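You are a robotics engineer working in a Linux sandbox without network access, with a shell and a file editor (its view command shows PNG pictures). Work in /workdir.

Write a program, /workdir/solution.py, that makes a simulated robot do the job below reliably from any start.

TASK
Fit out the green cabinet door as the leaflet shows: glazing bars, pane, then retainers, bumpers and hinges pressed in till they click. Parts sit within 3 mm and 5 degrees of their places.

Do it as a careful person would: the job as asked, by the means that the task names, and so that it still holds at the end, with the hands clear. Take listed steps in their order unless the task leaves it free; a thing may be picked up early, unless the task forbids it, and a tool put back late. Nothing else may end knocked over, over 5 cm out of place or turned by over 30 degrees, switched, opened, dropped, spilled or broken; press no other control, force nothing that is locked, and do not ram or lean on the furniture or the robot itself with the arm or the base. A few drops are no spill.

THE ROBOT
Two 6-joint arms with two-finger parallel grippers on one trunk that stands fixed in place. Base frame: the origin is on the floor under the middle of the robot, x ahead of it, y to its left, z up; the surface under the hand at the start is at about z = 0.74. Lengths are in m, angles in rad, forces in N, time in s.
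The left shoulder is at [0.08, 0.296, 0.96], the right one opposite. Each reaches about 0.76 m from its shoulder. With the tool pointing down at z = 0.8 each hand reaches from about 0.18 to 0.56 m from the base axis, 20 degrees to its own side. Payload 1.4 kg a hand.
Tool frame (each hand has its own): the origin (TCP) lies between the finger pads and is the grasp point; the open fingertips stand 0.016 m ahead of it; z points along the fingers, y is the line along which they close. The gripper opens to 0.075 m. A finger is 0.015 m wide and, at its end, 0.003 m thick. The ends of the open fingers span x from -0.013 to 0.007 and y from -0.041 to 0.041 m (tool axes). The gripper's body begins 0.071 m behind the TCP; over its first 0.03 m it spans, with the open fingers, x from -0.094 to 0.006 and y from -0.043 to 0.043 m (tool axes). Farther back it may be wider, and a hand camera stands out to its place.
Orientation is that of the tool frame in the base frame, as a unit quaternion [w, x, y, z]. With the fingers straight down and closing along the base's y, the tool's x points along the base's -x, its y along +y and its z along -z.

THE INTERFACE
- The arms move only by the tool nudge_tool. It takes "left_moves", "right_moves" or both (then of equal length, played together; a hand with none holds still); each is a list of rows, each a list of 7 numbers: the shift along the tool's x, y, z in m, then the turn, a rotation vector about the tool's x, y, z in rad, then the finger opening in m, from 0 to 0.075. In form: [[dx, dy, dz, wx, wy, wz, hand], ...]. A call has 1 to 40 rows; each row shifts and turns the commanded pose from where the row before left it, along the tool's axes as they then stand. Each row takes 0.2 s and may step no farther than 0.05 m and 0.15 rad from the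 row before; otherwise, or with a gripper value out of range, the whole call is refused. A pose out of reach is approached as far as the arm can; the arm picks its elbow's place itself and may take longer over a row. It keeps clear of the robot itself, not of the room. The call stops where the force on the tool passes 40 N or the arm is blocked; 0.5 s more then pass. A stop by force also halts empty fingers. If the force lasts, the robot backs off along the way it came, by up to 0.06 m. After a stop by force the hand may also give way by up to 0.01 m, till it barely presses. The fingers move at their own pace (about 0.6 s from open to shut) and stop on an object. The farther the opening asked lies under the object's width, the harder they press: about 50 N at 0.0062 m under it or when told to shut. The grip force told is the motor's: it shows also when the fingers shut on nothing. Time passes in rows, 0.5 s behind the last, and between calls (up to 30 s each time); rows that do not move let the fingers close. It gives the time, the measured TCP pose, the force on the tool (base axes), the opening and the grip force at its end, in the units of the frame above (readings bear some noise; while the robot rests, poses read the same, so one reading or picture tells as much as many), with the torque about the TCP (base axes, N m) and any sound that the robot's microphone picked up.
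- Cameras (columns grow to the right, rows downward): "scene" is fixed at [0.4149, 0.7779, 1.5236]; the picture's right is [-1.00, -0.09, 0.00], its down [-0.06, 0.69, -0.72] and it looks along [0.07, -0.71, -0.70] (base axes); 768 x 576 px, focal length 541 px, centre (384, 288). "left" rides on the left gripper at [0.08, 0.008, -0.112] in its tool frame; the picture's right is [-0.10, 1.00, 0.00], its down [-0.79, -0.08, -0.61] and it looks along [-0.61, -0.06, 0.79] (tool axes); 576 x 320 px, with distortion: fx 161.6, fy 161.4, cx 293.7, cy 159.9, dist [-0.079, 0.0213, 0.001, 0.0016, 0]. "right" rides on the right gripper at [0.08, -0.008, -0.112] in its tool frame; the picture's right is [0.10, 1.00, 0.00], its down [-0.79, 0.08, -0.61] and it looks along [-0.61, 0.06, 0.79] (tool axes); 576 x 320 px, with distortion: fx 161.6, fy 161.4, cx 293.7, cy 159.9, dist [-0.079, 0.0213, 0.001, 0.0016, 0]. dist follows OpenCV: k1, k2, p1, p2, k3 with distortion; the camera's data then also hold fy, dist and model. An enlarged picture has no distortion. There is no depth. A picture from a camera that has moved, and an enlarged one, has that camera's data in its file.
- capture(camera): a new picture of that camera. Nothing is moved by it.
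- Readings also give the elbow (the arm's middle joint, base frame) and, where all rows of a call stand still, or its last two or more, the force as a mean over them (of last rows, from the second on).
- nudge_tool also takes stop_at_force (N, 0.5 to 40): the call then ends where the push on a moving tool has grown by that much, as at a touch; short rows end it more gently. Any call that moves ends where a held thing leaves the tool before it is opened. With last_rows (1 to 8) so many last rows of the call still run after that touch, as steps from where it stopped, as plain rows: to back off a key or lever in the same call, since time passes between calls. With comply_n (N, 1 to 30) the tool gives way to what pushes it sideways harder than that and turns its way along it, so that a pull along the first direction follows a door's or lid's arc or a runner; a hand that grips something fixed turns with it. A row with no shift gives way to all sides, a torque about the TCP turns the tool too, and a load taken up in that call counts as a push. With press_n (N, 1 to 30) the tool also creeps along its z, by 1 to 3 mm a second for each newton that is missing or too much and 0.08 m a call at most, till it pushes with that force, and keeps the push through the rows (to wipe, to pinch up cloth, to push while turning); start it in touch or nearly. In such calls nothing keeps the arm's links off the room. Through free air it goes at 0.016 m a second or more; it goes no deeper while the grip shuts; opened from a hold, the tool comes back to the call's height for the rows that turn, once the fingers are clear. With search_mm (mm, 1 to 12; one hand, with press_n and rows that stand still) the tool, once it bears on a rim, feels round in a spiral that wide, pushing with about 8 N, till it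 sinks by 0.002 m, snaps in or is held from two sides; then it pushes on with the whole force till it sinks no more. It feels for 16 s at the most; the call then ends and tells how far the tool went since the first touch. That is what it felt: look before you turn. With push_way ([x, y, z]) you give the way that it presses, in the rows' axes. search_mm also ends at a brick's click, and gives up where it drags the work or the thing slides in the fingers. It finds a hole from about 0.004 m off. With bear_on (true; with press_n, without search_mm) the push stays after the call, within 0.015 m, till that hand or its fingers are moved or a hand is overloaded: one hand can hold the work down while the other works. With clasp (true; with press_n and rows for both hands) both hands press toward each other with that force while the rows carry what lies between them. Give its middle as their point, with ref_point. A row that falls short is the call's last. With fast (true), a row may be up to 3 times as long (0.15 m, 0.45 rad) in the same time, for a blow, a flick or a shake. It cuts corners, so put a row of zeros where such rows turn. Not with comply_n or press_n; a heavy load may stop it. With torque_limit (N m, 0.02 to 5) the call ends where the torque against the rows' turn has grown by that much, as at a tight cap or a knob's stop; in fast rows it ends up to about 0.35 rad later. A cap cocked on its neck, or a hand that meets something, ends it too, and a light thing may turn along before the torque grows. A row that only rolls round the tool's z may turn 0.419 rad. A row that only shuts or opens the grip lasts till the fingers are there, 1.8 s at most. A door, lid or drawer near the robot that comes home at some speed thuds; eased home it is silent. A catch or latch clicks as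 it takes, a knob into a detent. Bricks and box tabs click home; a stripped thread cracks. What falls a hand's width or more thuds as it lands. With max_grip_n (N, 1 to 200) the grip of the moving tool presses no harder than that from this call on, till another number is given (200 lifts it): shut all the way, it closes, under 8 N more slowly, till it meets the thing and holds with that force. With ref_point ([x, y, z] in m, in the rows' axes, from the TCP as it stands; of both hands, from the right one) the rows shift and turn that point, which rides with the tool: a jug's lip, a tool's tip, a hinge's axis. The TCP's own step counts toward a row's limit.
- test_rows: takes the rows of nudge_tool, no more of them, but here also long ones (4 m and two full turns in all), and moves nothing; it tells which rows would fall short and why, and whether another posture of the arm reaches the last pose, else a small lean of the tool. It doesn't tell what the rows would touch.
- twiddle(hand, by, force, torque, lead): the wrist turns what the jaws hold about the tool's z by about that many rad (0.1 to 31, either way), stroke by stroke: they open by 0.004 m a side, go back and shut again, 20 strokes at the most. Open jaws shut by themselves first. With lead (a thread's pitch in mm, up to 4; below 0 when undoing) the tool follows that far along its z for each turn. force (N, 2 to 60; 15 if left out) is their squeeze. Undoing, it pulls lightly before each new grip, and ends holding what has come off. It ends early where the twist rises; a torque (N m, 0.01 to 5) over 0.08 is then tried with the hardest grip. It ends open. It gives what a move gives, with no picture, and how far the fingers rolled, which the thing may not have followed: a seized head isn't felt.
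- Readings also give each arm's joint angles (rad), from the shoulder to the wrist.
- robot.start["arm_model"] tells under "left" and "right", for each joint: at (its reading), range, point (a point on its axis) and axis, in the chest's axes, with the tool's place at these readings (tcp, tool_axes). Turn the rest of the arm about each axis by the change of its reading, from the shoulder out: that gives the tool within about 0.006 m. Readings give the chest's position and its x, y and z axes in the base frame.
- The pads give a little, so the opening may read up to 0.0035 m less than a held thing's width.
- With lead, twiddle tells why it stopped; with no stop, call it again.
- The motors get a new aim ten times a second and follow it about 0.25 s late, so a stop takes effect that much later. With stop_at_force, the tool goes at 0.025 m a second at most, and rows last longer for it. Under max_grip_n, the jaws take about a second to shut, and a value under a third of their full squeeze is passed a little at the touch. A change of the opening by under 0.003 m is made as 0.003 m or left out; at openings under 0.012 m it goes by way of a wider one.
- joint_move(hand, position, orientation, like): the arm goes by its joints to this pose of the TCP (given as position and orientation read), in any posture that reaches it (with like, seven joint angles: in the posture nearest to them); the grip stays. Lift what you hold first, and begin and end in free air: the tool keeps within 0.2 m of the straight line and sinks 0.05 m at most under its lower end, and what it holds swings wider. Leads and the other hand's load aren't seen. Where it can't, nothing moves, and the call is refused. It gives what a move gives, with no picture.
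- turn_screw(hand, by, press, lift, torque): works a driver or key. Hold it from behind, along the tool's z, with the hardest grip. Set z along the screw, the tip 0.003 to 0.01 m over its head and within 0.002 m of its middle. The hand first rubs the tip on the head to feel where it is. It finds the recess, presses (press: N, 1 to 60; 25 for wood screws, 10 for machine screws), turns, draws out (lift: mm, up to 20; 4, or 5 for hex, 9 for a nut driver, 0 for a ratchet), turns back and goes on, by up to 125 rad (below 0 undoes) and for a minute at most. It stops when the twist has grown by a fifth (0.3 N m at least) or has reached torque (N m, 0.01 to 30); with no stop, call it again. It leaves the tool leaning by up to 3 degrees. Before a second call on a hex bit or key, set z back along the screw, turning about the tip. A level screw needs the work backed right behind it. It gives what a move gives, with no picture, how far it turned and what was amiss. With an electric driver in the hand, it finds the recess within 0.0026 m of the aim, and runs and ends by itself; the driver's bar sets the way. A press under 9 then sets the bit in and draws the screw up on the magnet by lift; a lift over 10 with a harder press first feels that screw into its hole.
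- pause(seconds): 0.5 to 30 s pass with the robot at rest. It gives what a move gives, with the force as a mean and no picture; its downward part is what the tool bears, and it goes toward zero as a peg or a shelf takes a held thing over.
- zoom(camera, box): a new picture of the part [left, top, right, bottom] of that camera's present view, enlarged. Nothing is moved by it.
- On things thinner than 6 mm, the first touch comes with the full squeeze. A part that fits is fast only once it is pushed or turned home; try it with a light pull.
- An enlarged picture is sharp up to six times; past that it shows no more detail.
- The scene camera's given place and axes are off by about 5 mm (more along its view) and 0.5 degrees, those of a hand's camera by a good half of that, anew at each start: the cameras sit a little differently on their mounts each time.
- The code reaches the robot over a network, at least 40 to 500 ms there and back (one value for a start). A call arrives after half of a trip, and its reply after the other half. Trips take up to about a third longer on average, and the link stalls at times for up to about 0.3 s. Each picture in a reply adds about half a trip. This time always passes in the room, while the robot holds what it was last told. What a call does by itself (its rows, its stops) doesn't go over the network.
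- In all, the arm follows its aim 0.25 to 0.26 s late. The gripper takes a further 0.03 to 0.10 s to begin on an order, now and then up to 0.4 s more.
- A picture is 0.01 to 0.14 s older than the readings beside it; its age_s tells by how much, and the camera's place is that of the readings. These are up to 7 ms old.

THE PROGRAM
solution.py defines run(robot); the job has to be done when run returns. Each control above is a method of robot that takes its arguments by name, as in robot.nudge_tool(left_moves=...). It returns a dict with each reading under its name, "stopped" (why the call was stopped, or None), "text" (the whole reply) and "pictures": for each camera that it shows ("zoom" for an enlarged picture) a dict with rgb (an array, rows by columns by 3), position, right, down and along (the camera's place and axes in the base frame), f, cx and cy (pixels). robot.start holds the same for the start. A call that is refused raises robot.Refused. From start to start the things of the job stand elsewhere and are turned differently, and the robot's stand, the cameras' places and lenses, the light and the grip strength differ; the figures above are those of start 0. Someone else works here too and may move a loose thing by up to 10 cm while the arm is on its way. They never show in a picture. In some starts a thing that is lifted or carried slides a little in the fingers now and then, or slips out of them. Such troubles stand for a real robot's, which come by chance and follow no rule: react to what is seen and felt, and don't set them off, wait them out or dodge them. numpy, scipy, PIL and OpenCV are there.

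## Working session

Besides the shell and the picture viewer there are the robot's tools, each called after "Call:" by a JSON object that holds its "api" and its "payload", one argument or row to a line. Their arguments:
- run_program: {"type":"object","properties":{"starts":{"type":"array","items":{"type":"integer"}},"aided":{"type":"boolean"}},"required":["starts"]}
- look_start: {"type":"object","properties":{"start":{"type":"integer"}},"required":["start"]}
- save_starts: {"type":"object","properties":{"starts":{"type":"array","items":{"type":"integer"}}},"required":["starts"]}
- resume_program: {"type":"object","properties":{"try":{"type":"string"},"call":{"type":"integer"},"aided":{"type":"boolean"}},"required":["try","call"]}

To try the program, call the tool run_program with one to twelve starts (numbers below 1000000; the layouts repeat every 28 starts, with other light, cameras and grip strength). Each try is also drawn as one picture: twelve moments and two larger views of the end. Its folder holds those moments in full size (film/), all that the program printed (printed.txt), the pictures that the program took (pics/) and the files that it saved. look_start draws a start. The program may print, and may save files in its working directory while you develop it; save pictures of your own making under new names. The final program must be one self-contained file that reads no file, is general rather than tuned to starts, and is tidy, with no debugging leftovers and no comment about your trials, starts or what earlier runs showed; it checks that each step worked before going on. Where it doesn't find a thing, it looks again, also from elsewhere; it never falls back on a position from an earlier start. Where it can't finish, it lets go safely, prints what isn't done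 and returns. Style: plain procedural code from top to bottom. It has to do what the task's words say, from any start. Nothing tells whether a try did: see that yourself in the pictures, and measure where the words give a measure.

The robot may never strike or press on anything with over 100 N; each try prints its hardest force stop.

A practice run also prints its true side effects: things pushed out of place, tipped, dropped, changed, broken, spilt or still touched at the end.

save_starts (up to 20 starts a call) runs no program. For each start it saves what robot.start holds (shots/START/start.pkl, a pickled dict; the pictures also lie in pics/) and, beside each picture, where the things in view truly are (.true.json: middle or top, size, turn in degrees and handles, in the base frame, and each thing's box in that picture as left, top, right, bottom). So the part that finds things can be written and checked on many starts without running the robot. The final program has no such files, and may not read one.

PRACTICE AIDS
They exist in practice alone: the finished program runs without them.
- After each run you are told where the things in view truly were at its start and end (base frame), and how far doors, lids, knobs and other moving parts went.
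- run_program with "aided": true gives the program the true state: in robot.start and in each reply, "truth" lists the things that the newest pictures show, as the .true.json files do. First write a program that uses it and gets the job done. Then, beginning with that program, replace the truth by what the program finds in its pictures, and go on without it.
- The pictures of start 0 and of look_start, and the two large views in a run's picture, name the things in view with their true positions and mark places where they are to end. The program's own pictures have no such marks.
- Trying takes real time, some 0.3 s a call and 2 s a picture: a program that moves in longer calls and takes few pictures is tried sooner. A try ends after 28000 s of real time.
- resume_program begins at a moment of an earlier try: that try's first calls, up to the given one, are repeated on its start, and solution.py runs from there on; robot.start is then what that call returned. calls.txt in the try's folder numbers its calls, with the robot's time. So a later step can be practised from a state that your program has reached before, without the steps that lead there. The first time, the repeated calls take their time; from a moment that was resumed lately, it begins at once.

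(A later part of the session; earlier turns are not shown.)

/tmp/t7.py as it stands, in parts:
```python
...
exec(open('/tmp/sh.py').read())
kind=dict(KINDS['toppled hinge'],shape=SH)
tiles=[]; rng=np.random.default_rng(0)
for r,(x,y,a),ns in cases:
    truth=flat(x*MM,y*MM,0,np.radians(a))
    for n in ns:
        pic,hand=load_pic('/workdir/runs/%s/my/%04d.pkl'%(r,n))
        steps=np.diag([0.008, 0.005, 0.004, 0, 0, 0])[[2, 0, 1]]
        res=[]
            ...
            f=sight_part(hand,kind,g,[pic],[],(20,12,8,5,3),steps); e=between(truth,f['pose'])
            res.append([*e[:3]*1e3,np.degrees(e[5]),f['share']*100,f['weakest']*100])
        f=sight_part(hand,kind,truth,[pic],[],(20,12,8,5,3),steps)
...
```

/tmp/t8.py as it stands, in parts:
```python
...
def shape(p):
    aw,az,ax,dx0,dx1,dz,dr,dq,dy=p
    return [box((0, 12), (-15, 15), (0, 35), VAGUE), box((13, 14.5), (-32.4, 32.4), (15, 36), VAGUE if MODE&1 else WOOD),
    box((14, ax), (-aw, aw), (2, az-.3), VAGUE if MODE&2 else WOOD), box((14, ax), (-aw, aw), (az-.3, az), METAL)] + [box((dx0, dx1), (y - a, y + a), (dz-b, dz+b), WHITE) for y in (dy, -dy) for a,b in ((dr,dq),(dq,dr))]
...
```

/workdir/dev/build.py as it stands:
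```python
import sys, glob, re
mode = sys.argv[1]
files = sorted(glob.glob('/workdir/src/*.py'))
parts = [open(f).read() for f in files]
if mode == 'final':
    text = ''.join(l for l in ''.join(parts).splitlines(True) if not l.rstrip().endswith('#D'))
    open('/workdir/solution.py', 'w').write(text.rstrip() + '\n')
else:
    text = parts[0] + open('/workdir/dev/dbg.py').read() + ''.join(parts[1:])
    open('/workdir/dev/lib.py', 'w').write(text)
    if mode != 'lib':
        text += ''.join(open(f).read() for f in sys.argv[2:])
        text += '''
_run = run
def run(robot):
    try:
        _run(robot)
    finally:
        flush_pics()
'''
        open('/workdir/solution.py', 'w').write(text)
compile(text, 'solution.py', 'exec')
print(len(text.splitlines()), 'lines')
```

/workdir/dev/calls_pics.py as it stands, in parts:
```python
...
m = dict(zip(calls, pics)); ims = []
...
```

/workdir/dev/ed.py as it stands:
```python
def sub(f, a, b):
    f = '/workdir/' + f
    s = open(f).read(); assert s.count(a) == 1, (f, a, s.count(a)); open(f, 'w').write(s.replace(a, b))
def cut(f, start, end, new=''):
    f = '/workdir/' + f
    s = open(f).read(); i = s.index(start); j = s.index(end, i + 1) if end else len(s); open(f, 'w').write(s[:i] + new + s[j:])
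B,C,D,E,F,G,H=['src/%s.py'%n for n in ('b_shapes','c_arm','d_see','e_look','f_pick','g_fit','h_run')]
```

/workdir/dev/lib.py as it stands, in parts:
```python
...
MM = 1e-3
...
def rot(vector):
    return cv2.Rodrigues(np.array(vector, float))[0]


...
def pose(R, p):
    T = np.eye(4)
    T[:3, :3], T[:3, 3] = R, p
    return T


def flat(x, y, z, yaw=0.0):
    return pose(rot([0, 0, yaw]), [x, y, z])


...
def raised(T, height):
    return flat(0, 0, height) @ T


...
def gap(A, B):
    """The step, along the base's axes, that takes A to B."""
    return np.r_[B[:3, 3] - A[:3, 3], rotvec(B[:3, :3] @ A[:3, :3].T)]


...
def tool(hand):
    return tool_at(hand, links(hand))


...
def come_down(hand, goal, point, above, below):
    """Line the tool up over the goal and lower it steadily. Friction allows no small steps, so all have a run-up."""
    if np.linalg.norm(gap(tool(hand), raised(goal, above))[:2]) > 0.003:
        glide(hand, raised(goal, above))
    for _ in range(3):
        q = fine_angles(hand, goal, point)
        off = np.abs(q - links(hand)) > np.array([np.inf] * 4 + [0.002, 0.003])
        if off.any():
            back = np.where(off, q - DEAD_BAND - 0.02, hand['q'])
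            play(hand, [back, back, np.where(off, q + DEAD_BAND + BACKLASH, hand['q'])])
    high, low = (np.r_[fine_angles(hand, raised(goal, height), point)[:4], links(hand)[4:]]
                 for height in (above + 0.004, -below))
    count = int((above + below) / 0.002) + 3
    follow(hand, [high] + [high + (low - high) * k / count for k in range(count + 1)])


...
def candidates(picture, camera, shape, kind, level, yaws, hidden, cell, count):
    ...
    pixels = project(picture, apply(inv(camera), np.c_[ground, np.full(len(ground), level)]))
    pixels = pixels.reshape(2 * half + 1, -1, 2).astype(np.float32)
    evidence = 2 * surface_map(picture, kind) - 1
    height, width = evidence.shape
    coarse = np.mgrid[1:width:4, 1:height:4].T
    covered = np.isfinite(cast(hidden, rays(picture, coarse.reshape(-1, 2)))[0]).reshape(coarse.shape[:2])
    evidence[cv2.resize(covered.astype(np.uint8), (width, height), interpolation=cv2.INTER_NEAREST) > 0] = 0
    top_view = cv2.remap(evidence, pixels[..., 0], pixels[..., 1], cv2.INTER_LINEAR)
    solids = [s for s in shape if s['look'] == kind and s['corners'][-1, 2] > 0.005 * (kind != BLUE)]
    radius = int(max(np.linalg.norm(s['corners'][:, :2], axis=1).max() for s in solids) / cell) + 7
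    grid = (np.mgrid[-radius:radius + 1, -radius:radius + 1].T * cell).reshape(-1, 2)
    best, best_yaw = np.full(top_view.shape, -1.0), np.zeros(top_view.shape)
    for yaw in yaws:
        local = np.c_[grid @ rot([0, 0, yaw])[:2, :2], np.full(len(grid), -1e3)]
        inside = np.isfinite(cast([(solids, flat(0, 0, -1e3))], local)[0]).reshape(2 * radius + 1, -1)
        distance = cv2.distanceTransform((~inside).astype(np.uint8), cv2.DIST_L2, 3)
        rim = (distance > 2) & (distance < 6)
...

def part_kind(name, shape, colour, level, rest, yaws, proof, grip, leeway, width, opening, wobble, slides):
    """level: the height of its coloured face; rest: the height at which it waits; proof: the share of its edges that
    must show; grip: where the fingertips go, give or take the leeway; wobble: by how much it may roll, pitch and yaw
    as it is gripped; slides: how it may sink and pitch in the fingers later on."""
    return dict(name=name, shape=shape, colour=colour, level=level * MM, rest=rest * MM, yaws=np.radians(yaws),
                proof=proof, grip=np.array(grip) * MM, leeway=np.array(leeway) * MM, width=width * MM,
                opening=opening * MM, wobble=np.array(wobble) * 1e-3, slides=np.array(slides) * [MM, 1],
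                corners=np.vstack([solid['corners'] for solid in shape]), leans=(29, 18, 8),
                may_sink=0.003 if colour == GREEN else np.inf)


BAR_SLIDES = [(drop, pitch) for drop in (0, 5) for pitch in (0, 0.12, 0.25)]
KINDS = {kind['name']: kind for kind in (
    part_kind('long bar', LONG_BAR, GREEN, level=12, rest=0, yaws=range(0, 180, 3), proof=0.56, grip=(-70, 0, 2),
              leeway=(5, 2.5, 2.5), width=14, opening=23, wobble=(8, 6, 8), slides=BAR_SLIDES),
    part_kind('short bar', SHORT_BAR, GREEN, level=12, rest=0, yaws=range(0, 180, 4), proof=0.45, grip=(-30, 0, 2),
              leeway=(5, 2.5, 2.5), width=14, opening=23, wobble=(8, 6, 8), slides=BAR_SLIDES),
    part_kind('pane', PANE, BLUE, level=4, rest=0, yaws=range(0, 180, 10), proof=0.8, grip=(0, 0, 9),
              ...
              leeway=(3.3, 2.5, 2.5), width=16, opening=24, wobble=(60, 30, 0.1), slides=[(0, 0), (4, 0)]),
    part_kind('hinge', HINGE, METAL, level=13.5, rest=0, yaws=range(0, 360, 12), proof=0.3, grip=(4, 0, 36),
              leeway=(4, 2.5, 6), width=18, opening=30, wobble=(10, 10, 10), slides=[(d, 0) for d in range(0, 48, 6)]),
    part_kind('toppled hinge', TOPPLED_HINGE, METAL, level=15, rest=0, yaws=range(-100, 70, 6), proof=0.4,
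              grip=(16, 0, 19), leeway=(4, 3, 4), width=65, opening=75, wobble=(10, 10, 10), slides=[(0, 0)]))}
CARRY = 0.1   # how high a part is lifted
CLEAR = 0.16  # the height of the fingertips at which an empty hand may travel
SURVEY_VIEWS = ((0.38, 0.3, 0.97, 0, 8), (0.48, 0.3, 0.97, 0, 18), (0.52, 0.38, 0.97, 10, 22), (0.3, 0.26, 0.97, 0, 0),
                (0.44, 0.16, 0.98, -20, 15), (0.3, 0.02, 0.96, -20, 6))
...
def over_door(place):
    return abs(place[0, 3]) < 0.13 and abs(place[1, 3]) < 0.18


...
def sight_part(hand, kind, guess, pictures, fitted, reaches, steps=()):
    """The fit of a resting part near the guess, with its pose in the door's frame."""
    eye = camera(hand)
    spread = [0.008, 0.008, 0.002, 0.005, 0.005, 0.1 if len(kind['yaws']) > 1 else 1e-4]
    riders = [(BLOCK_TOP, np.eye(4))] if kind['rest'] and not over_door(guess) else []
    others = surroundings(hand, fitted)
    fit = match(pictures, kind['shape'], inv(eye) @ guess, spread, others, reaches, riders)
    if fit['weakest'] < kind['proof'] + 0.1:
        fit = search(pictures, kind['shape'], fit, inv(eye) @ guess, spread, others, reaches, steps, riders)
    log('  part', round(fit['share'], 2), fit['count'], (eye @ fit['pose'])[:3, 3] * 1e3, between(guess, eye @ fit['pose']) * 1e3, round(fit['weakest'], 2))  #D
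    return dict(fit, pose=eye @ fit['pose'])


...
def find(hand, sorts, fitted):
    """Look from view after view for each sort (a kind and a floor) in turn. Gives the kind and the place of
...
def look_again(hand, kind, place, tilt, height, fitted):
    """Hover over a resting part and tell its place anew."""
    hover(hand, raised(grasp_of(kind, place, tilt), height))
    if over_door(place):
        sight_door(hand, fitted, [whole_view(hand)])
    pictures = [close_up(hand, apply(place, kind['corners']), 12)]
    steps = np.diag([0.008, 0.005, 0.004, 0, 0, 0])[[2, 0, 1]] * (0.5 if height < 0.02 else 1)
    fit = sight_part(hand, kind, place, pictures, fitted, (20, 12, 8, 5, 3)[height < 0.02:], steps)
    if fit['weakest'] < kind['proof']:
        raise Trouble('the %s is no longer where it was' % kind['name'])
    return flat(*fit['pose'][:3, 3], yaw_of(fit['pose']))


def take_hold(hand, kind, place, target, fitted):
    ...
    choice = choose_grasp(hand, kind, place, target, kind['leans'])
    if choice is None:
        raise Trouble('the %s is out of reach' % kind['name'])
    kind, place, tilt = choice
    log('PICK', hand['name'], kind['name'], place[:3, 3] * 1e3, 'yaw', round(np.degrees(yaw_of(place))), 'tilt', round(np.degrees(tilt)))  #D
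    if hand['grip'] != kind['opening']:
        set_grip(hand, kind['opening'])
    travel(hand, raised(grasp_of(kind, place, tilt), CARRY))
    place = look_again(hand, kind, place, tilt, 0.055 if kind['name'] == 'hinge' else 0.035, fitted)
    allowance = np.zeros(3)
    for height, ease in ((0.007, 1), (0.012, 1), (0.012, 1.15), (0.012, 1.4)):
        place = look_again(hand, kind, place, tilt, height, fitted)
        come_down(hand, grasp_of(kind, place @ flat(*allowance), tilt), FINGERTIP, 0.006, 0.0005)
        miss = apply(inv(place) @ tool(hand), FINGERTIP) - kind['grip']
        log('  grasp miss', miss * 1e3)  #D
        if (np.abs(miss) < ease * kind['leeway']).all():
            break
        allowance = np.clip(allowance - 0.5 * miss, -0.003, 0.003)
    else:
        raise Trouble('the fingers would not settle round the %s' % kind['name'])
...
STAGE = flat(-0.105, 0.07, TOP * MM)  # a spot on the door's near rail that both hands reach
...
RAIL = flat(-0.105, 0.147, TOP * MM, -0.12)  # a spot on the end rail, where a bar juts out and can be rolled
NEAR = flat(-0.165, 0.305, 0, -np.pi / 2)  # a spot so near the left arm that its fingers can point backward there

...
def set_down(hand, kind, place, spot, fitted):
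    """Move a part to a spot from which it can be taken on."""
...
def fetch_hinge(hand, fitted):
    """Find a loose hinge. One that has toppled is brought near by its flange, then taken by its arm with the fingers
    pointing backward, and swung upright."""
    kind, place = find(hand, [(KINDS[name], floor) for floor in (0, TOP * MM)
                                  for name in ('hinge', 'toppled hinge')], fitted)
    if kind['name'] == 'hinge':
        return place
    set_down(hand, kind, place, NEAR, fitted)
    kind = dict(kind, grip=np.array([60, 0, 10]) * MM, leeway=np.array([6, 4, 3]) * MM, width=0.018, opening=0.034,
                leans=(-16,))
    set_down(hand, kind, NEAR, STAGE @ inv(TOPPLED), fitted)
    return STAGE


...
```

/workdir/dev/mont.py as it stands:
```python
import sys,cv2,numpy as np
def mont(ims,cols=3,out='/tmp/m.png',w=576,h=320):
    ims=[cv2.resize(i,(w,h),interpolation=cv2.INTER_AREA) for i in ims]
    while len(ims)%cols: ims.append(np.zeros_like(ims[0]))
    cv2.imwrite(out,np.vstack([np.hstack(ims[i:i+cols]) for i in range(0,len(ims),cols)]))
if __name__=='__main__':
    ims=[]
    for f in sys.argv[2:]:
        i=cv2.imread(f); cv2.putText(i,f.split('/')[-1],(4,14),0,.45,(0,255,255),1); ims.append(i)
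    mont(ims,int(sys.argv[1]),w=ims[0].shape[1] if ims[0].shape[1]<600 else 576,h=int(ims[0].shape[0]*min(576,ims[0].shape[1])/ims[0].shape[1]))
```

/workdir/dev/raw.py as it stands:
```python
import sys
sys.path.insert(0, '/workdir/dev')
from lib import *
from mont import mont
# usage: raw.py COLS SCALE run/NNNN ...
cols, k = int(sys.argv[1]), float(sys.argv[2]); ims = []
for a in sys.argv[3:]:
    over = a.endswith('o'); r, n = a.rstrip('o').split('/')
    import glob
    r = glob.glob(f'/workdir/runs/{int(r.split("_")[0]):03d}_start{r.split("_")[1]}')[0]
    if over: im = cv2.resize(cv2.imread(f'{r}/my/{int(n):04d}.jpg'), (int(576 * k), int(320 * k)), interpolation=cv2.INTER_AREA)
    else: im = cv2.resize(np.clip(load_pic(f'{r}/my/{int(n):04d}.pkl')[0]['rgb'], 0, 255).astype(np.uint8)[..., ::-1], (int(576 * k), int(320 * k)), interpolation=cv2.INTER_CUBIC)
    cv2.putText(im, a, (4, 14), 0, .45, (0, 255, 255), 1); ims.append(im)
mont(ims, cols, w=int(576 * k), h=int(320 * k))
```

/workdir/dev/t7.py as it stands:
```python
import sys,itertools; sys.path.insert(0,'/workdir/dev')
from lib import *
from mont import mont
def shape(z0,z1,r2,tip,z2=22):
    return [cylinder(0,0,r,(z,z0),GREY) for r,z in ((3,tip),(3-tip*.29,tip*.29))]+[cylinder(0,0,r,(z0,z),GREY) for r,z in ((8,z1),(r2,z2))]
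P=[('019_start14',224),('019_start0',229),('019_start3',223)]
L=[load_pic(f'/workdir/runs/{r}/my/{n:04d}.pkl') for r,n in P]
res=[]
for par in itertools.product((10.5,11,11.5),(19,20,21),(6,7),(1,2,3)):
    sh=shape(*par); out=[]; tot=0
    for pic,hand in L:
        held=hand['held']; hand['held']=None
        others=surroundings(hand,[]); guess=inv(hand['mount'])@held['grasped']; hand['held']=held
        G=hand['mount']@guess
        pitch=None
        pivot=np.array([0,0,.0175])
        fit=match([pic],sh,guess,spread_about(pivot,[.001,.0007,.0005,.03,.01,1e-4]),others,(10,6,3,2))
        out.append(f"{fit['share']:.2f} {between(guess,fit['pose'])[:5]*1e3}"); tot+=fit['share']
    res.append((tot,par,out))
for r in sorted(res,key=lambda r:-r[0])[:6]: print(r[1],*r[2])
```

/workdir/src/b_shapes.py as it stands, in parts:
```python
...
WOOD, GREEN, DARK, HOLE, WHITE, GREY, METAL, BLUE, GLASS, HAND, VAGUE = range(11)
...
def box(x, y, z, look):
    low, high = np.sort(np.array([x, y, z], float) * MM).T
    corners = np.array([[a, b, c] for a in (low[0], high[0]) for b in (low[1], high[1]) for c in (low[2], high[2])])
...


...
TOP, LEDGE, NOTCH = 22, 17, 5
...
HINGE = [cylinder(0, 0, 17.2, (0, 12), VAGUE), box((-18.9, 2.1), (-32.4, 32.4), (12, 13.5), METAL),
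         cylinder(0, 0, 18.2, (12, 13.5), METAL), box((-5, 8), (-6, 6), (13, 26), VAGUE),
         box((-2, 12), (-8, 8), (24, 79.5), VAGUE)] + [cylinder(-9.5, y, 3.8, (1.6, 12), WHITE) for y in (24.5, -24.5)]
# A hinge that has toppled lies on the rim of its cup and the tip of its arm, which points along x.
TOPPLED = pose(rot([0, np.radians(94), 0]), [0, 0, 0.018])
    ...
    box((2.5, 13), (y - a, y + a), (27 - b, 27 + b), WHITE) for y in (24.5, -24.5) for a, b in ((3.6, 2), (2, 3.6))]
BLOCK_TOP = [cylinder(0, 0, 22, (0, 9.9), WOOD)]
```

View /tmp/m.png

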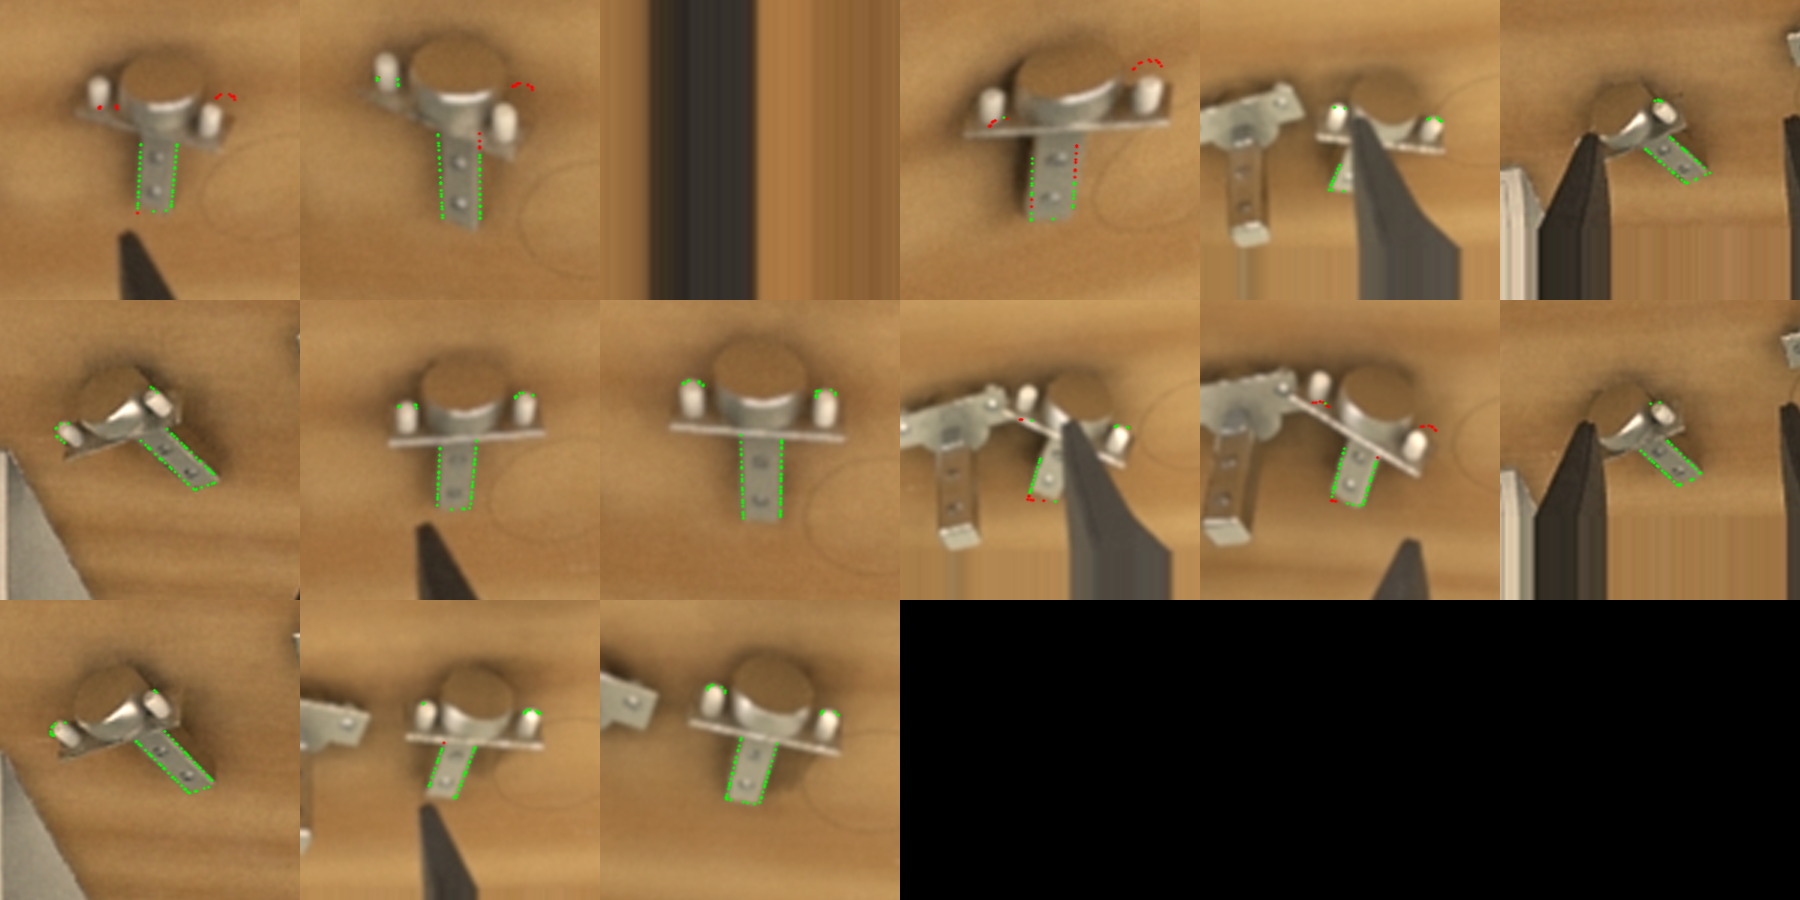

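```bash
cd /workdir; grep -h "TRUTH" runs/051_start*/log.txt | awk '{print $3,$4,$5,$6,$7}' | uniq | head -20; awk -F/ '$1>=553 && $1<=575' runs/031_start37/log.txt | cut -c1-150 | head -20; cat dev/calls_pics.py; sed -n 712,740p runs/038_start117/calls.txt | tr '\n' ';'
```

```text
[0.678, 0.349, 0.757] -91.0 94
[0.372, 0.216, 0.757] -179.0 94
[0.716, 0.323, 0.758] -106.0 92
[0.741, 0.293, 0.757] -63.0 94
[0.369, 0.205, 0.762] -175.0 83
[0.37, 0.205, 0.762] -176.0 83
[0.37, 0.204, 0.762] -175.0 83
[0.371, 0.204, 0.762] -175.0 83
[0.689, 0.346, 0.757] -103.0 94
[0.375, 0.216, 0.757] -179.0 94
553/896s  part 0.98 120 [97.8 311. -1. ] [-0.2 -0.6 -0.5 -0.3 2.5 -0.4] 0.96
557/903s  grasp miss [2.8 1. 4.4]
558/904s  width 0.0173 59.3 [33. -1. 46.4]
560/908s  !! stopped in row 5 (left hand): the held thing left the tool; the commanded pose is now the measured one []
560/908s TROUBLE a part slipped out of the left hand ['187 293 18 y-94 t92', '161 426 40 y-110 t0']
568/920s  part 1.0 18 [155.7 430.9 0. ] [-0.2 2.2 0. -0.1 -0.1 49.2] 0.88
569/920s PICK left hinge [155.7 430.9 0. ] yaw -21 tilt 50
571/927s  hover [-1.6 2.2 -13.8 7.4 0.7 -2.3]
572/927s  part 0.98 122 [160.1 429.7 -2.1] [4.5 0.5 -2.1 0.3 3. 17.3] 0.96
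573/930s  hover [0.9 -0.1 11.2 -12.8 2.2 -0.5]
574/930s  part 0.99 143 [160.2 429.5 -2.6] [0.1 -0.2 -0.5 0.9 4.4 -3.5] 0.95
import sys, glob, cv2
sys.path.insert(0, '/workdir/dev')
from mont import mont
d = '/workdir/runs/' + sys.argv[1]
calls = [int(l.split()[0]) for l in open(d + '/calls.txt') if 'zoom' in l]
pics = sorted(glob.glob(d + '/pics/*_zoom.png'), key=lambda f: int(f.split('/')[-1].split('_')[0]))
assert len(calls) == len(pics), (len(calls), len(pics))
m = dict(zip(calls, pics)); ims = []
for c in sys.argv[3:]:
    i = cv2.imread(m[int(c)]); cv2.putText(i, c, (4, 14), 0, .5, (0, 255, 255), 1); ims.append(i)
mont(ims, int(sys.argv[2]))
712 1077.4 s nudge_tool;713 1079.4 s nudge_tool;714 1079.7 s zoom;715 1080.1 s zoom;716 1082.4 s nudge_tool;717 1083.4 s joint_move;718 1087.7 s nudge_tool;719 1089.9 s nudge_tool;720 1090.1 s zoom;721 1092.7 s nudge_tool;722 1093.0 s zoom;723 1095.5 s nudge_tool;724 1095.8 s zoom;725 1099.6 s nudge_tool;726 1099.9 s zoom;727 1103.0 s nudge_tool;728 1103.2 s zoom;729 1106.2 s nudge_tool;730 1106.5 s zoom;731 1109.0 s nudge_tool;732 1109.3 s zoom;733 1111.8 s nudge_tool;734 1112.0 s zoom;735 1115.8 s nudge_tool;736 1116.1 s zoom;737 1119.1 s nudge_tool;738 1119.4 s zoom;739 1122.2 s nudge_tool;740 1122.5 s zoom;
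```

```bash
cd /workdir; python3 dev/calls_pics.py 038_start117 2 720 722 724 726; cp /tmp/m.png /tmp/a.png; ls runs/031_start37/my | awk '$1>"0560" && $1<"0570"'; python3 dev/raw.py 2 1 31_37/568 31_37/572; python3 -c "
import cv2,numpy as np
a,b=cv2.imread('/tmp/a.png'),cv2.imread('/tmp/m.png'); w=min(a.shape[1],b.shape[1]); cv2.imwrite('/tmp/m.png',np.vstack([a[:,:w],b[:,:w]]))"
```

```text
0566.jpg
0566.pkl
0568.jpg
0568.pkl
```

View /tmp/m.png

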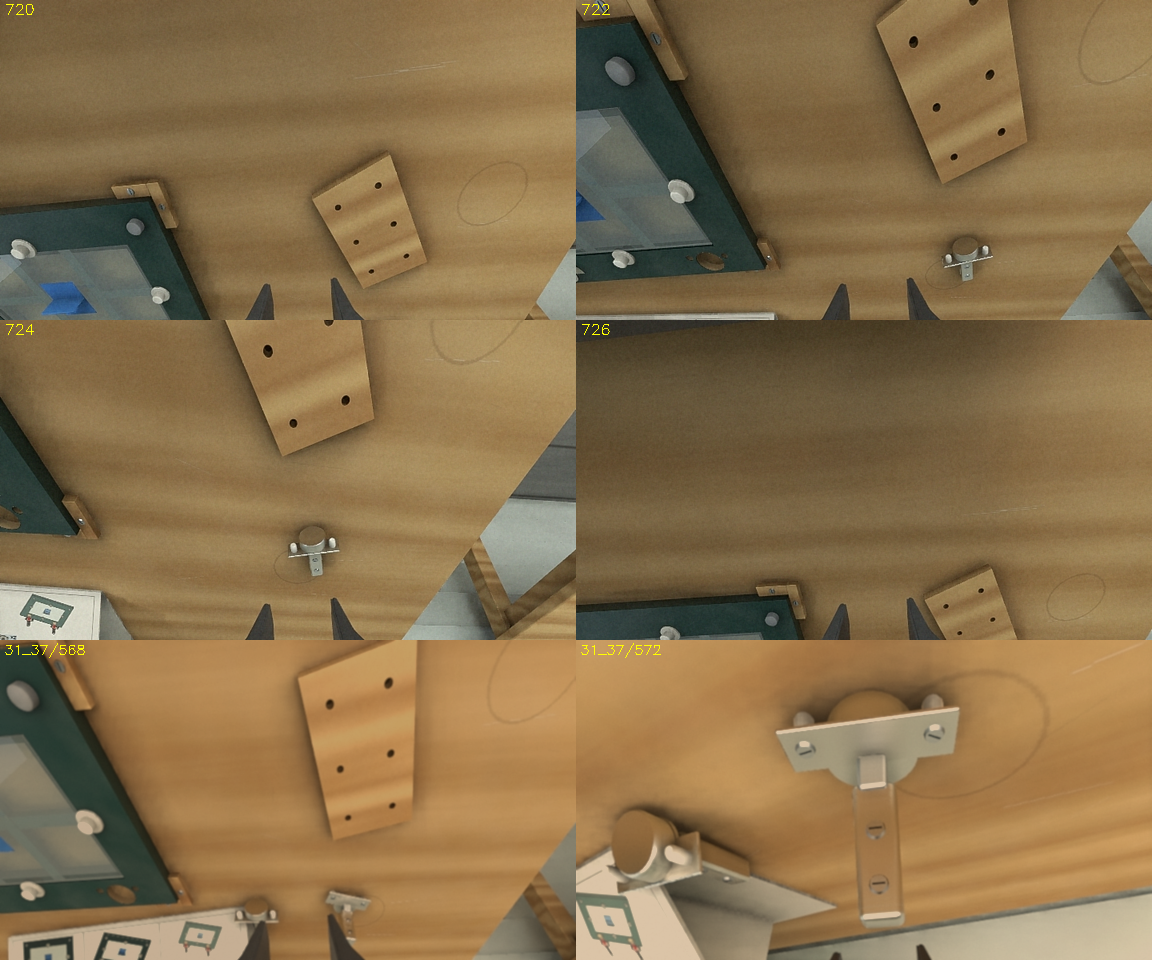

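```bash
cd /workdir/dev; PYTHONPATH=. python3 - <<'EOF'
from ed import *
cut(B,"# A hinge that has toppled","BLOCK_TOP","""# A hinge that has toppled lies on the rim of its cup and the tip of its arm; its x runs through the flange's middle.
TOPPLED = pose(rot([0, np.radians(94), 0]), [0, 0, -0.0075])
TOPPLED_HINGE = [box((0, 12), (-15, 15), (-25.5, 9.5), VAGUE), box((13, 14.5), (-32.4, 32.4), (-10.5, 10.5), VAGUE),
                 box((14, 79), (-8.3, 8.3), (-23.5, -11.5), WOOD), box((14, 79), (-8.3, 8.3), (-11.5, -11), METAL)] + [
    box((2.5, 13), (y - a, y + a), (1.5 - b, 1.5 + b), WHITE) for y in (24.5, -24.5) for a, b in ((3.6, 2), (2, 3.6))]
""")
sub(D,"solids = [s for s in shape if s['look'] == kind and s['corners'][-1, 2] > 0.005 * (kind != BLUE)]","solids = [solid for solid in shape if solid['look'] == kind]")
cut(F,"def part_kind(","BAR_SLIDES = ",'''def part_kind(name, shape, colour, level, rest, yaws, proof, grip, leeway, width, opening, wobble, slides,
              looks=(35, 7), roll=0.005):
    """What the program knows of a kind of part. Lengths are given in mm.

    level: the height of its coloured face; rest: the height at which it waits; roll: how askew it may lie there;
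    looks: the heights from which the hand looks at it; proof: the share of its edges that must then show;
    grip: where the fingertips go, give or take the leeway; leans: the tilts of the tool to try, in degrees;
    wobble: by how much it may roll, pitch and yaw as it is gripped; slides: how it may sink and pitch in the fingers
    later on; may_sink: how far it may sink there and still be fitted.
    """
    return dict(name=name, shape=shape, colour=colour, level=level * MM, rest=rest * MM, roll=roll,
                yaws=np.radians(yaws), looks=np.array(looks) * MM, proof=proof, grip=np.array(grip) * MM,
                leeway=np.array(leeway) * MM, leans=(29, 18, 8), width=width * MM, opening=opening * MM,
                wobble=np.array(wobble) * 1e-3, slides=np.array(slides) * [MM, 1],
                may_sink=0.003 if colour == GREEN else np.inf, corners=np.vstack([solid['corners'] for solid in shape]))


''')
cut(F,"    part_kind('hinge'","CARRY = ","""    part_kind('hinge', HINGE, METAL, level=13.5, rest=0, yaws=range(0, 360, 12), proof=0.3, grip=(4, 0, 36),
              leeway=(4, 2.5, 6), width=18, opening=30, wobble=(10, 10, 10), slides=[(d, 0) for d in range(0, 48, 6)],
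              looks=(55, 7)),
    part_kind('toppled hinge', TOPPLED_HINGE, METAL, level=15, rest=25.5, yaws=range(-100, 70, 6), proof=0.4,
              grip=(17, 0, -11), leeway=(4, 3, 4), width=66.5, opening=75, wobble=(200, 10, 10), slides=[(0, 0)],
              looks=(100, 70), roll=0.25))}
""")
sub(F,"""    spread = [0.008, 0.008, 0.002, 0.005, 0.005, 0.1 if len(kind['yaws']) > 1 else 1e-4]
    riders = [(BLOCK_TOP, np.eye(4))] if kind['rest'] and not over_door(guess) else []""","""    spread = [0.008, 0.008, 0.002, kind['roll'], 0.005, 0.1 if len(kind['yaws']) > 1 else 1e-4]
    riders = [(BLOCK_TOP, np.eye(4))] if len(kind['yaws']) == 1 and not over_door(guess) else []""")
sub(F,"""    steps = np.diag([0.008, 0.005, 0.004, 0, 0, 0])[[2, 0, 1]] * (0.5 if height < 0.02 else 1)""","""    steps = np.diag([0.008, 0.005, 0.004, 1.8 * kind['roll'], 0, 0])[[3, 2, 0, 1]] * (0.5 if height < 0.02 else 1)""")
sub(F,"""0.055 if kind['name'] == 'hinge' else 0.035, fitted)""","""kind['looks'][0], fitted)""")
sub(F,"""    for height, ease in ((0.007, 1), (0.012, 1), (0.012, 1.15), (0.012, 1.4)):
        place = look_again(hand, kind, place, tilt, height, fitted)""","""    for higher, ease in ((0, 1), (0.005, 1), (0.005, 1.15), (0.005, 1.4)):
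        place = look_again(hand, kind, place, tilt, kind['looks'][1] + higher, fitted)""")
sub(C,"""    if np.linalg.norm(gap(tool(hand), raised(goal, above))[:2]) > 0.003:
""","""    way = gap(tool(hand), raised(goal, above))
    if np.linalg.norm(way[:2]) > 0.003 or way[2] < -0.03:
""")
sub(H,"NEAR = flat(-0.165, 0.305, 0, -np.pi / 2)  # a spot so near the left arm that its fingers can point backward there",
      "NEAR = flat(-0.165, 0.305, 0.0255, -np.pi / 2)  # a spot so near the left arm that its fingers can point backward")
cut(H,"    kind, place = find(hand, [(KINDS[name]","    set_down(hand, kind, NEAR, STAGE","""    names = ('hinge', 'toppled hinge')[::-1 if hand['mishaps'] % 3 == 2 else 1]
    kind, place = find(hand, [(KINDS[name], floor) for floor in (0, TOP * MM) for name in names], fitted)
    if kind['name'] == 'hinge':
        return place
    set_down(hand, kind, place, NEAR, fitted)
    kind = dict(kind, grip=np.array([60, 0, -15.5]) * MM, leeway=np.array([6, 4, 3]) * MM, width=0.02, opening=0.04,
                leans=(-16,))
""")
EOF
cd ..; python3 dev/build.py lib
sed -i "s/truth=flat(x\*MM,y\*MM,0,np.radians(a))/truth=flat(x*MM,y*MM,.0255,np.radians(a))/; s/kind=dict(KINDS\['toppled hinge'\],shape=SH)/kind=KINDS['toppled hinge']/; s/steps=np.diag(\[0.008, 0.005, 0.004, 0, 0, 0\])\[\[2, 0, 1\]\]/steps=np.diag([0.008, 0.005, 0.004, .45, 0, 0])[[3, 2, 0, 1]]/; s/np.degrees(e\[5\]),f/np.degrees(e[3]),f/" /tmp/t7.py; python3 /tmp/t7.py
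```

```text
1618 lines
053_start59 46 [-2.1  3.2  2.  -0.4 73.2 55.7] [5.3 0.6 0.5 1. ] [44.4  0.7]
053_start59 48 [ 0.6  3.2  1.6  0.3 78.2 65.6] [0.3 0.1 0.3 0.1] [71.4 59.6]
051_start62 49 [ 0.1  4.   0.6 15.6 66.4 43.2] [ 5.7  1.4  0.6 10.3] [40.3 20.1]
051_start62 51 [-0.6  4.6  0.8  6.8 68.6 26.7] [6.8 1.2 1.1 8.7] [28.6  3.6]
051_start63 48 [ 1.9  1.3 -0.2  1.9 74.6 55.1] [2.2 1.4 1.  2.3] [61.9 46.8]
051_start63 50 [-0.9  2.   0.3  3.4 91.3 77.9] [1.1 2.3 0.3 4.2] [83.3 68.5]
051_start64 48 [ 1.5  3.1  0.7  0.6 67.7 58.9] [0.5 0.1 0.6 0.2] [61.4 52.8]
051_start64 50 [ 3.9  3.2  0.3  0.3 80.  69.5] [0.6 0.3 0.4 0.2] [76.2 66.5]
053_start59 80 [ 0.2 -4.5  2.5  0.1 69.3 54.6] [4.9 0.7 0.7 2.6] [59.2 43.2]
053_start59 82 [ 3.7 -4.3  1.8 -1.1 67.  51. ] [5.  0.6 0.9 3.1] [62.2 46.2]
053_start59 86 [-1.6 -2.1  3.4  2.2 60.1 43.1] [4.7 6.  1.7 3.2] [16.3 15.2]
051_start63 83 [-2.  -2.3  1.   5.6 65.  57.5] [5.5 0.  0.5 0.4] [54.8 51.3]
051_start63 85 [ 0.4 -2.2  1.3  4.  64.1 45.3] [6.6 0.7 0.5 2.9] [57.1 23.1]
051_start64 89 [-2.6 -1.5  4.1  1.  73.  69.6] [0.1 0.1 0.3 2.2] [69.9 66.9]
051_start64 91 [-3.  -1.5  4.  -1.1 70.8 68.6] [0.2 0.1 0.7 0.2] [63.3 61.8]
051_start64 95 [ 0.2 -1.2  4.1 -0.8 62.2 58. ] [4.4 0.1 1.1 1. ] [52.4 49.1]
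```

View /tmp/m.png

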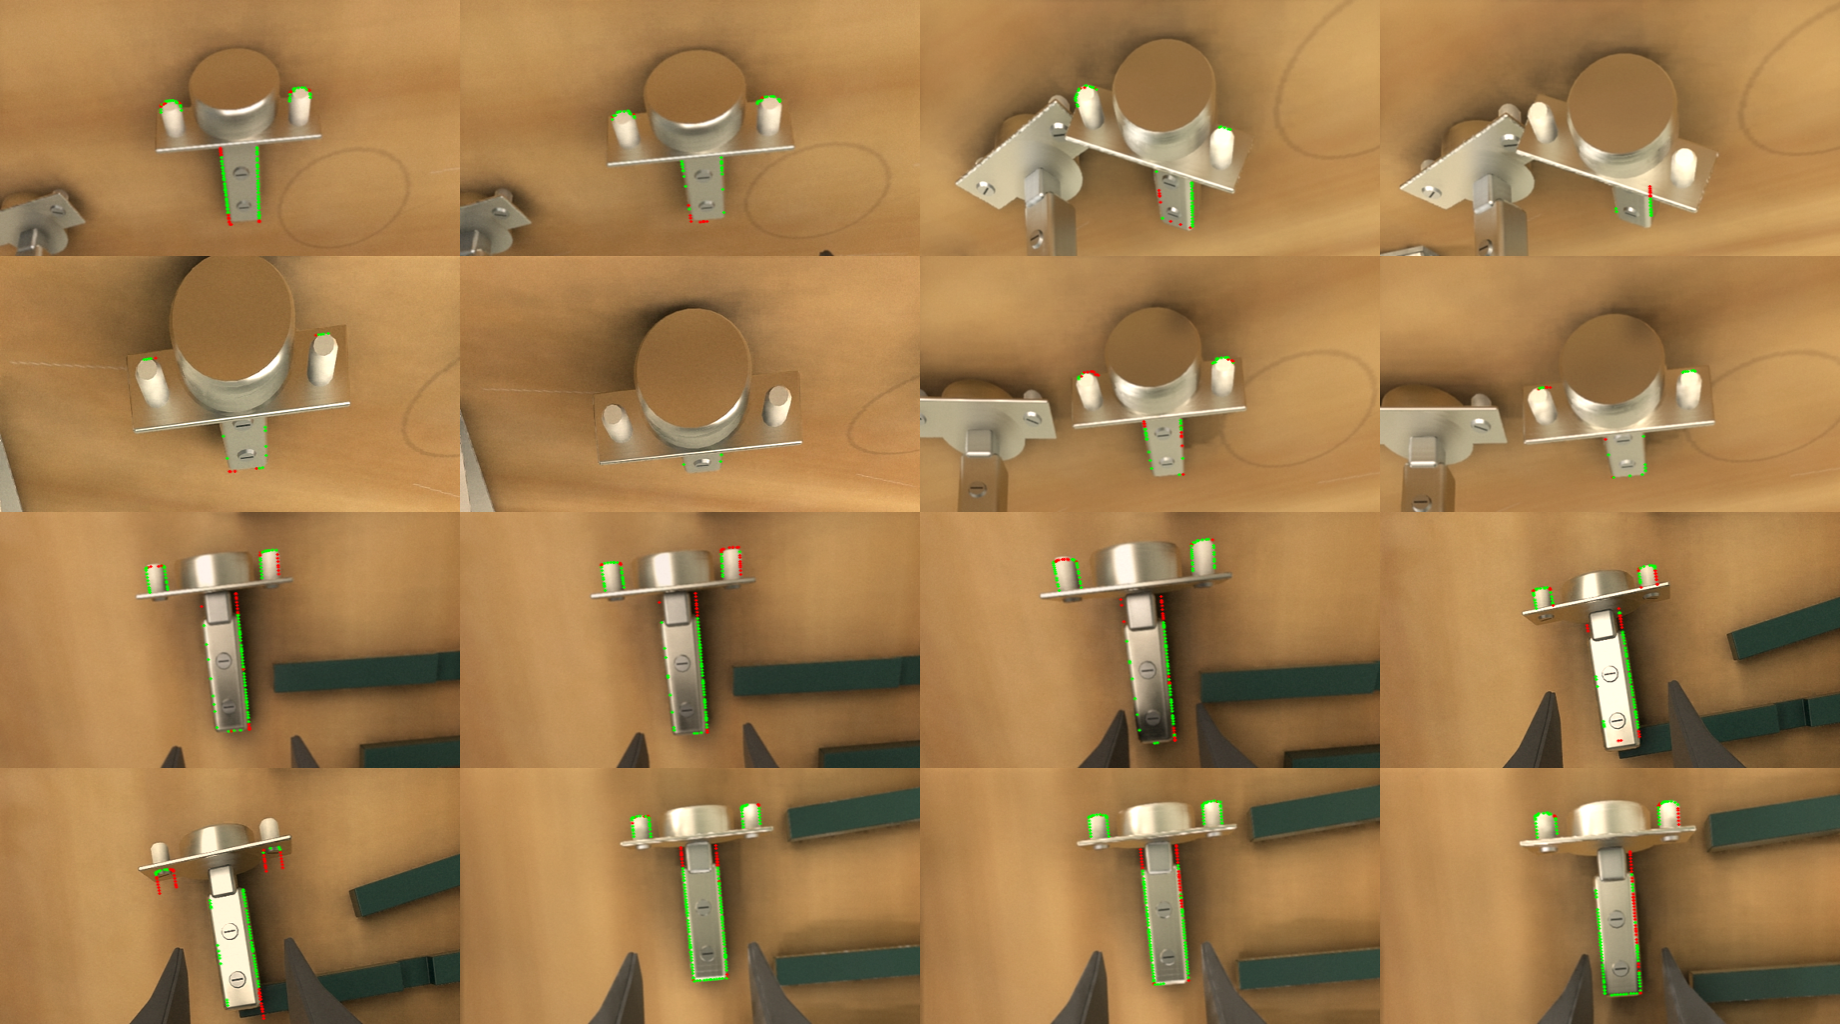

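```bash
cd /workdir; cat > /tmp/sh.py <<'EOF'
M=int(sys.argv[1])
SH = [box((0, 12), (-15, 15), (-25.5, 9.5), VAGUE), box((13, 14.5), (-32.4, 32.4), (-10.5, 10.5), WOOD),
      box((14, 26), (-6, 6), (-20, -8), VAGUE),
      box((26, 79), (-8.3, 8.3), (-23.5, -11), WOOD), box((26, 79), (-8.3, 8.3), (-11, -10.99), METAL)] + [
    box((2.8, 13), (y - a, y + a), (1.5 - b, 1.5 + b), WHITE) for y in (24.5, -24.5) for a, b in ((3.6, 2), (2, 3.6))]
if M&1: SH+=[box((13, 14.8), (-32.4, 32.4), (10.5, 10.51), METAL)]
if M&2: SH[3:5]=[box((26, 79), (-8.3, 8.3), (-14, -11), METAL),box((26, 79), (-7, 7), (-23.5, -14), WOOD)]
EOF
sed -i "s/kind=KINDS\['toppled hinge'\]/kind=dict(KINDS['toppled hinge'],shape=SH)/; s/^mont(tiles.*/if M==int(sys.argv[2]): mont(tiles,4,w=460,h=256)/" /tmp/t7.py; for m in 0 1 2 3; do python3 /tmp/t7.py $m 1 > /tmp/o$m & done; wait; paste /tmp/o0 <(cut -d' ' -f3- /tmp/o1) | cut -c5-; echo;  paste /tmp/o2 <(cut -d' ' -f3- /tmp/o3) | cut -c5-
```

```text
start59 46 [ 0.   3.   1.8 -0.1 71.4 41.2] [0.  0.  0.  0.1] [69.6 33.9]	[ 0.1  3.   1.9  0.  75.4 67.1] [0. 0. 0. 0.] [74.8 66.6]
start59 48 [ 0.4  3.3  1.4 -0.3 72.5 47. ] [0. 0. 0. 0.] [70.3 45.9]	[ 0.2  3.3  1.5  0.2 79.2 71.4] [0. 0. 0. 0.] [78.4 70.8]
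start62 49 [ 0.6  0.9  1.6 21.9 49.7 24.9] [1.6 4.  1.7 4.5] [22.1 15.7]	[-1.3  3.6  1.1 19.3 48.9 39.4] [ 4.   1.2  1.  11.6] [28.8 13. ]
start62 51 [-5.6  2.   0.1 12.4 40.7 24.9] [ 5.8  4.4  1.4 13.5] [15.3 10.3]	[-5.2 -0.2  0.1  9.5 36.9 31.1] [ 4.2  4.9  1.4 17.9] [11.9  9.4]
start63 48 [ 1.2  2.2  0.3  0.5 69.5 40.6] [0.2 0.  0.  0.2] [68.3 38.2]	[ 0.7  2.2  0.3  0.2 71.3 58.6] [0. 0. 0. 0.] [70.4 57.8]
start63 50 [ 0.2  2.1  0.1  0.4 62.  47.8] [0.1 0.  0.1 0.4] [60.1 45.9]	[-0.4  2.1  0.2  0.6 64.2 61.5] [0. 0. 0. 0.] [63.5 61. ]
start64 48 [-0.1  2.6  1.8  0.7 71.4 45.1] [0.1 0.  0.  0.2] [67.2 36.9]	[-0.7  2.7  2.   0.8 70.4 54.3] [0.1 0.  0.1 0. ] [66.9 53.4]
start64 50 [ 0.2  2.4  2.8  0.7 71.7 45.4] [0.1 0.  0.  0.2] [68.8 40.9]	[-3.4  2.5  1.9  0.9 49.8 36.7] [ 4.1  0.9  1.5 11.1] [23.2 14. ]
start59 80 [-3.5 -4.9  3.4  2.4 76.5 43.6] [0.  0.  0.1 0.1] [75. 38.]	[-3.2 -5.1  3.4  2.6 75.9 57.7] [0.1 0.  0.2 0.2] [74.6 54.2]
start59 82 [-3.3 -5.1  2.8  2.7 78.8 48.3] [0.2 0.  0.5 0.3] [76.8 43.1]	[-2.9 -5.2  2.5  2.2 76.5 56.2] [0.1 0.  0.1 0.1] [75.7 54.5]
start59 86 [-2.  -2.5  2.   0.1 59.6 43.2] [0.7 4.8 1.3 2.5] [12.8 11.2]	[-2.7 -2.2  4.   2.4 64.2 51.4] [0.3 6.6 1.5 0.8] [19.3 15.1]
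start63 83 [-5.8 -2.2  1.9  6.3 77.  50.3] [0.1 0.  0.2 0.1] [75.8 46.7]	[-6.7 -2.2  1.6  5.9 70.1 45.1] [0.  0.  0.3 0.1] [67.7 42.2]
start63 85 [-5.9 -2.5  2.4  6.  75.1 51.8] [0.1 0.  0.2 0.4] [72.2 50. ]	[-6.9 -2.6  2.2  5.9 66.1 41.9] [0.1 0.  0.3 0.4] [65.3 38.9]
start64 89 [-2.8 -1.5  4.8  0.2 82.  58.7] [0.1 0.1 0.3 1.2] [77.2 50.9]	[-2.5 -1.4  3.5  0.2 74.6 69.4] [0.  0.  0.2 1.6] [69.9 64. ]
start64 91 [-2.5 -1.4  5.9  1.2 83.9 56.7] [0.1 0.1 0.3 1.6] [82.7 46. ]	[-2.2 -1.4  4.5 -1.1 74.  69.9] [0.  0.  0.2 0.1] [72.5 66.1]
start64 95 [-1.9 -1.1  4.9 -0.3 62.4 50. ] [0.  0.  0.1 0.8] [59.6 43.7]	[-1.6 -1.2  3.3 -1.5 68.2 63.7] [0.  0.  0.1 0.1] [65.6 61. ]

start59 46 [ 0.   2.9  1.7 -0.1 70.1 43.3] [0.  0.  0.1 0. ] [68.  36.5]	[ 0.1  3.   1.9  0.  74.9 67.1] [0. 0. 0. 0.] [74.6 66.3]
start59 48 [ 0.4  3.3  1.4 -0.2 72.1 46.8] [0.  0.  0.  0.1] [70.3 43.4]	[ 0.1  3.3  1.5  0.2 79.4 71.7] [0. 0. 0. 0.] [78.6 69.8]
start62 49 [-0.7  3.6  0.9 18.7 56.1 29.5] [ 4.6  1.1  1.  12.4] [30.  24.8]	[-1.1  3.7  0.9 19.2 54.5 40.2] [ 4.1  1.2  0.8 11.5] [30.4 14.4]
start62 51 [-4.8 -0.1 -0.  13.3 40.8 24.7] [ 5.8  4.8  1.6 12.1] [16.4 12.7]	[-5.6 -0.   0.3  9.9 38.5 32.7] [ 5.1  5.   0.8 18. ] [11.2  8.1]
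start63 48 [ 1.2  2.2  0.3  0.3 69.2 40.6] [0.1 0.  0.  0.3] [67.  38.2]	[ 0.7  2.2  0.3  0.2 71.8 59.3] [0. 0. 0. 0.] [71.  58.3]
start63 50 [ 0.2  2.1  0.1  0.6 61.2 45.8] [0.1 0.  0.  0.1] [59.3 40.9]	[-0.3  2.1  0.2  0.6 64.2 62. ] [0. 0. 0. 0.] [63.7 61.4]
start64 48 [-0.2  2.6  1.9  0.8 72.5 44.3] [0.2 0.  0.1 0.2] [71.2 37.3]	[-0.7  2.7  2.1  0.8 70.1 54.2] [0.1 0.  0.1 0. ] [68.5 52.9]
start64 50 [ 0.2  2.4  2.8  0.6 73.9 43.9] [0.1 0.  0.  0.1] [73.  40.5]	[-5.2  2.8  1.7  3.7 45.3 30.4] [ 4.8  1.1  1.4 13.2] [24.  12.2]
start59 80 [-3.5 -4.9  3.2  2.3 73.  43.8] [0.  0.  0.1 0. ] [72.4 42.2]	[-3.2 -5.1  2.8  2.6 73.9 57.5] [0.  0.1 0.1 0.3] [72.3 53.7]
start59 82 [-3.2 -5.1  2.6  2.2 76.5 43.1] [0.1 0.  0.4 0.1] [74.9 35.4]	[-2.9 -5.3  2.1  2.2 74.7 56.4] [0.  0.1 0.1 0.4] [73.4 53.1]
start59 86 [-2.3 -1.9  1.6  1.8 56.7 45.5] [1.9 6.  0.2 2.9] [13.3 12.7]	[-2.7 -2.1  3.9  1.7 65.1 51. ] [0.3 6.6 1.5 0.9] [20.6 15.6]
start63 83 [-5.9 -2.3  0.9  5.3 71.4 51. ] [0.1 0.  0.2 0. ] [69.9 48.8]	[-6.8 -2.3  1.   5.2 65.2 40.8] [0.  0.  0.3 0.3] [64.  38.9]
start63 85 [-4.1 -2.7  1.2  6.3 72.  47.9] [4.1 0.2 0.5 0.9] [59.1 35. ]	[-7.1 -2.7  1.4  5.8 67.6 43.1] [0.1 0.  0.1 0.2] [66.8 40.6]
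start64 89 [-2.6 -1.5  4.4  3.9 76.  42.9] [0.1 0.  0.3 0.2] [74.4 36.1]	[-2.4 -1.5  3.9  4.1 84.  77.5] [0.  0.  0.2 0.1] [82.9 75.4]
start64 91 [-2.4 -1.4  5.9  2.5 81.3 51.8] [0.1 0.2 0.3 2.7] [77.4 40.9]	[-2.2 -1.5  4.6  1.6 78.6 69.8] [0.  0.1 0.1 2.8] [73.3 67.5]
start64 95 [-1.9 -1.1  5.  -0.3 60.  51.2] [0.  0.  0.  0.1] [58.4 50.4]	[-1.6 -1.2  3.3 -1.4 68.5 63.2] [0.  0.  0.1 0.1] [65.4 57. ]
```

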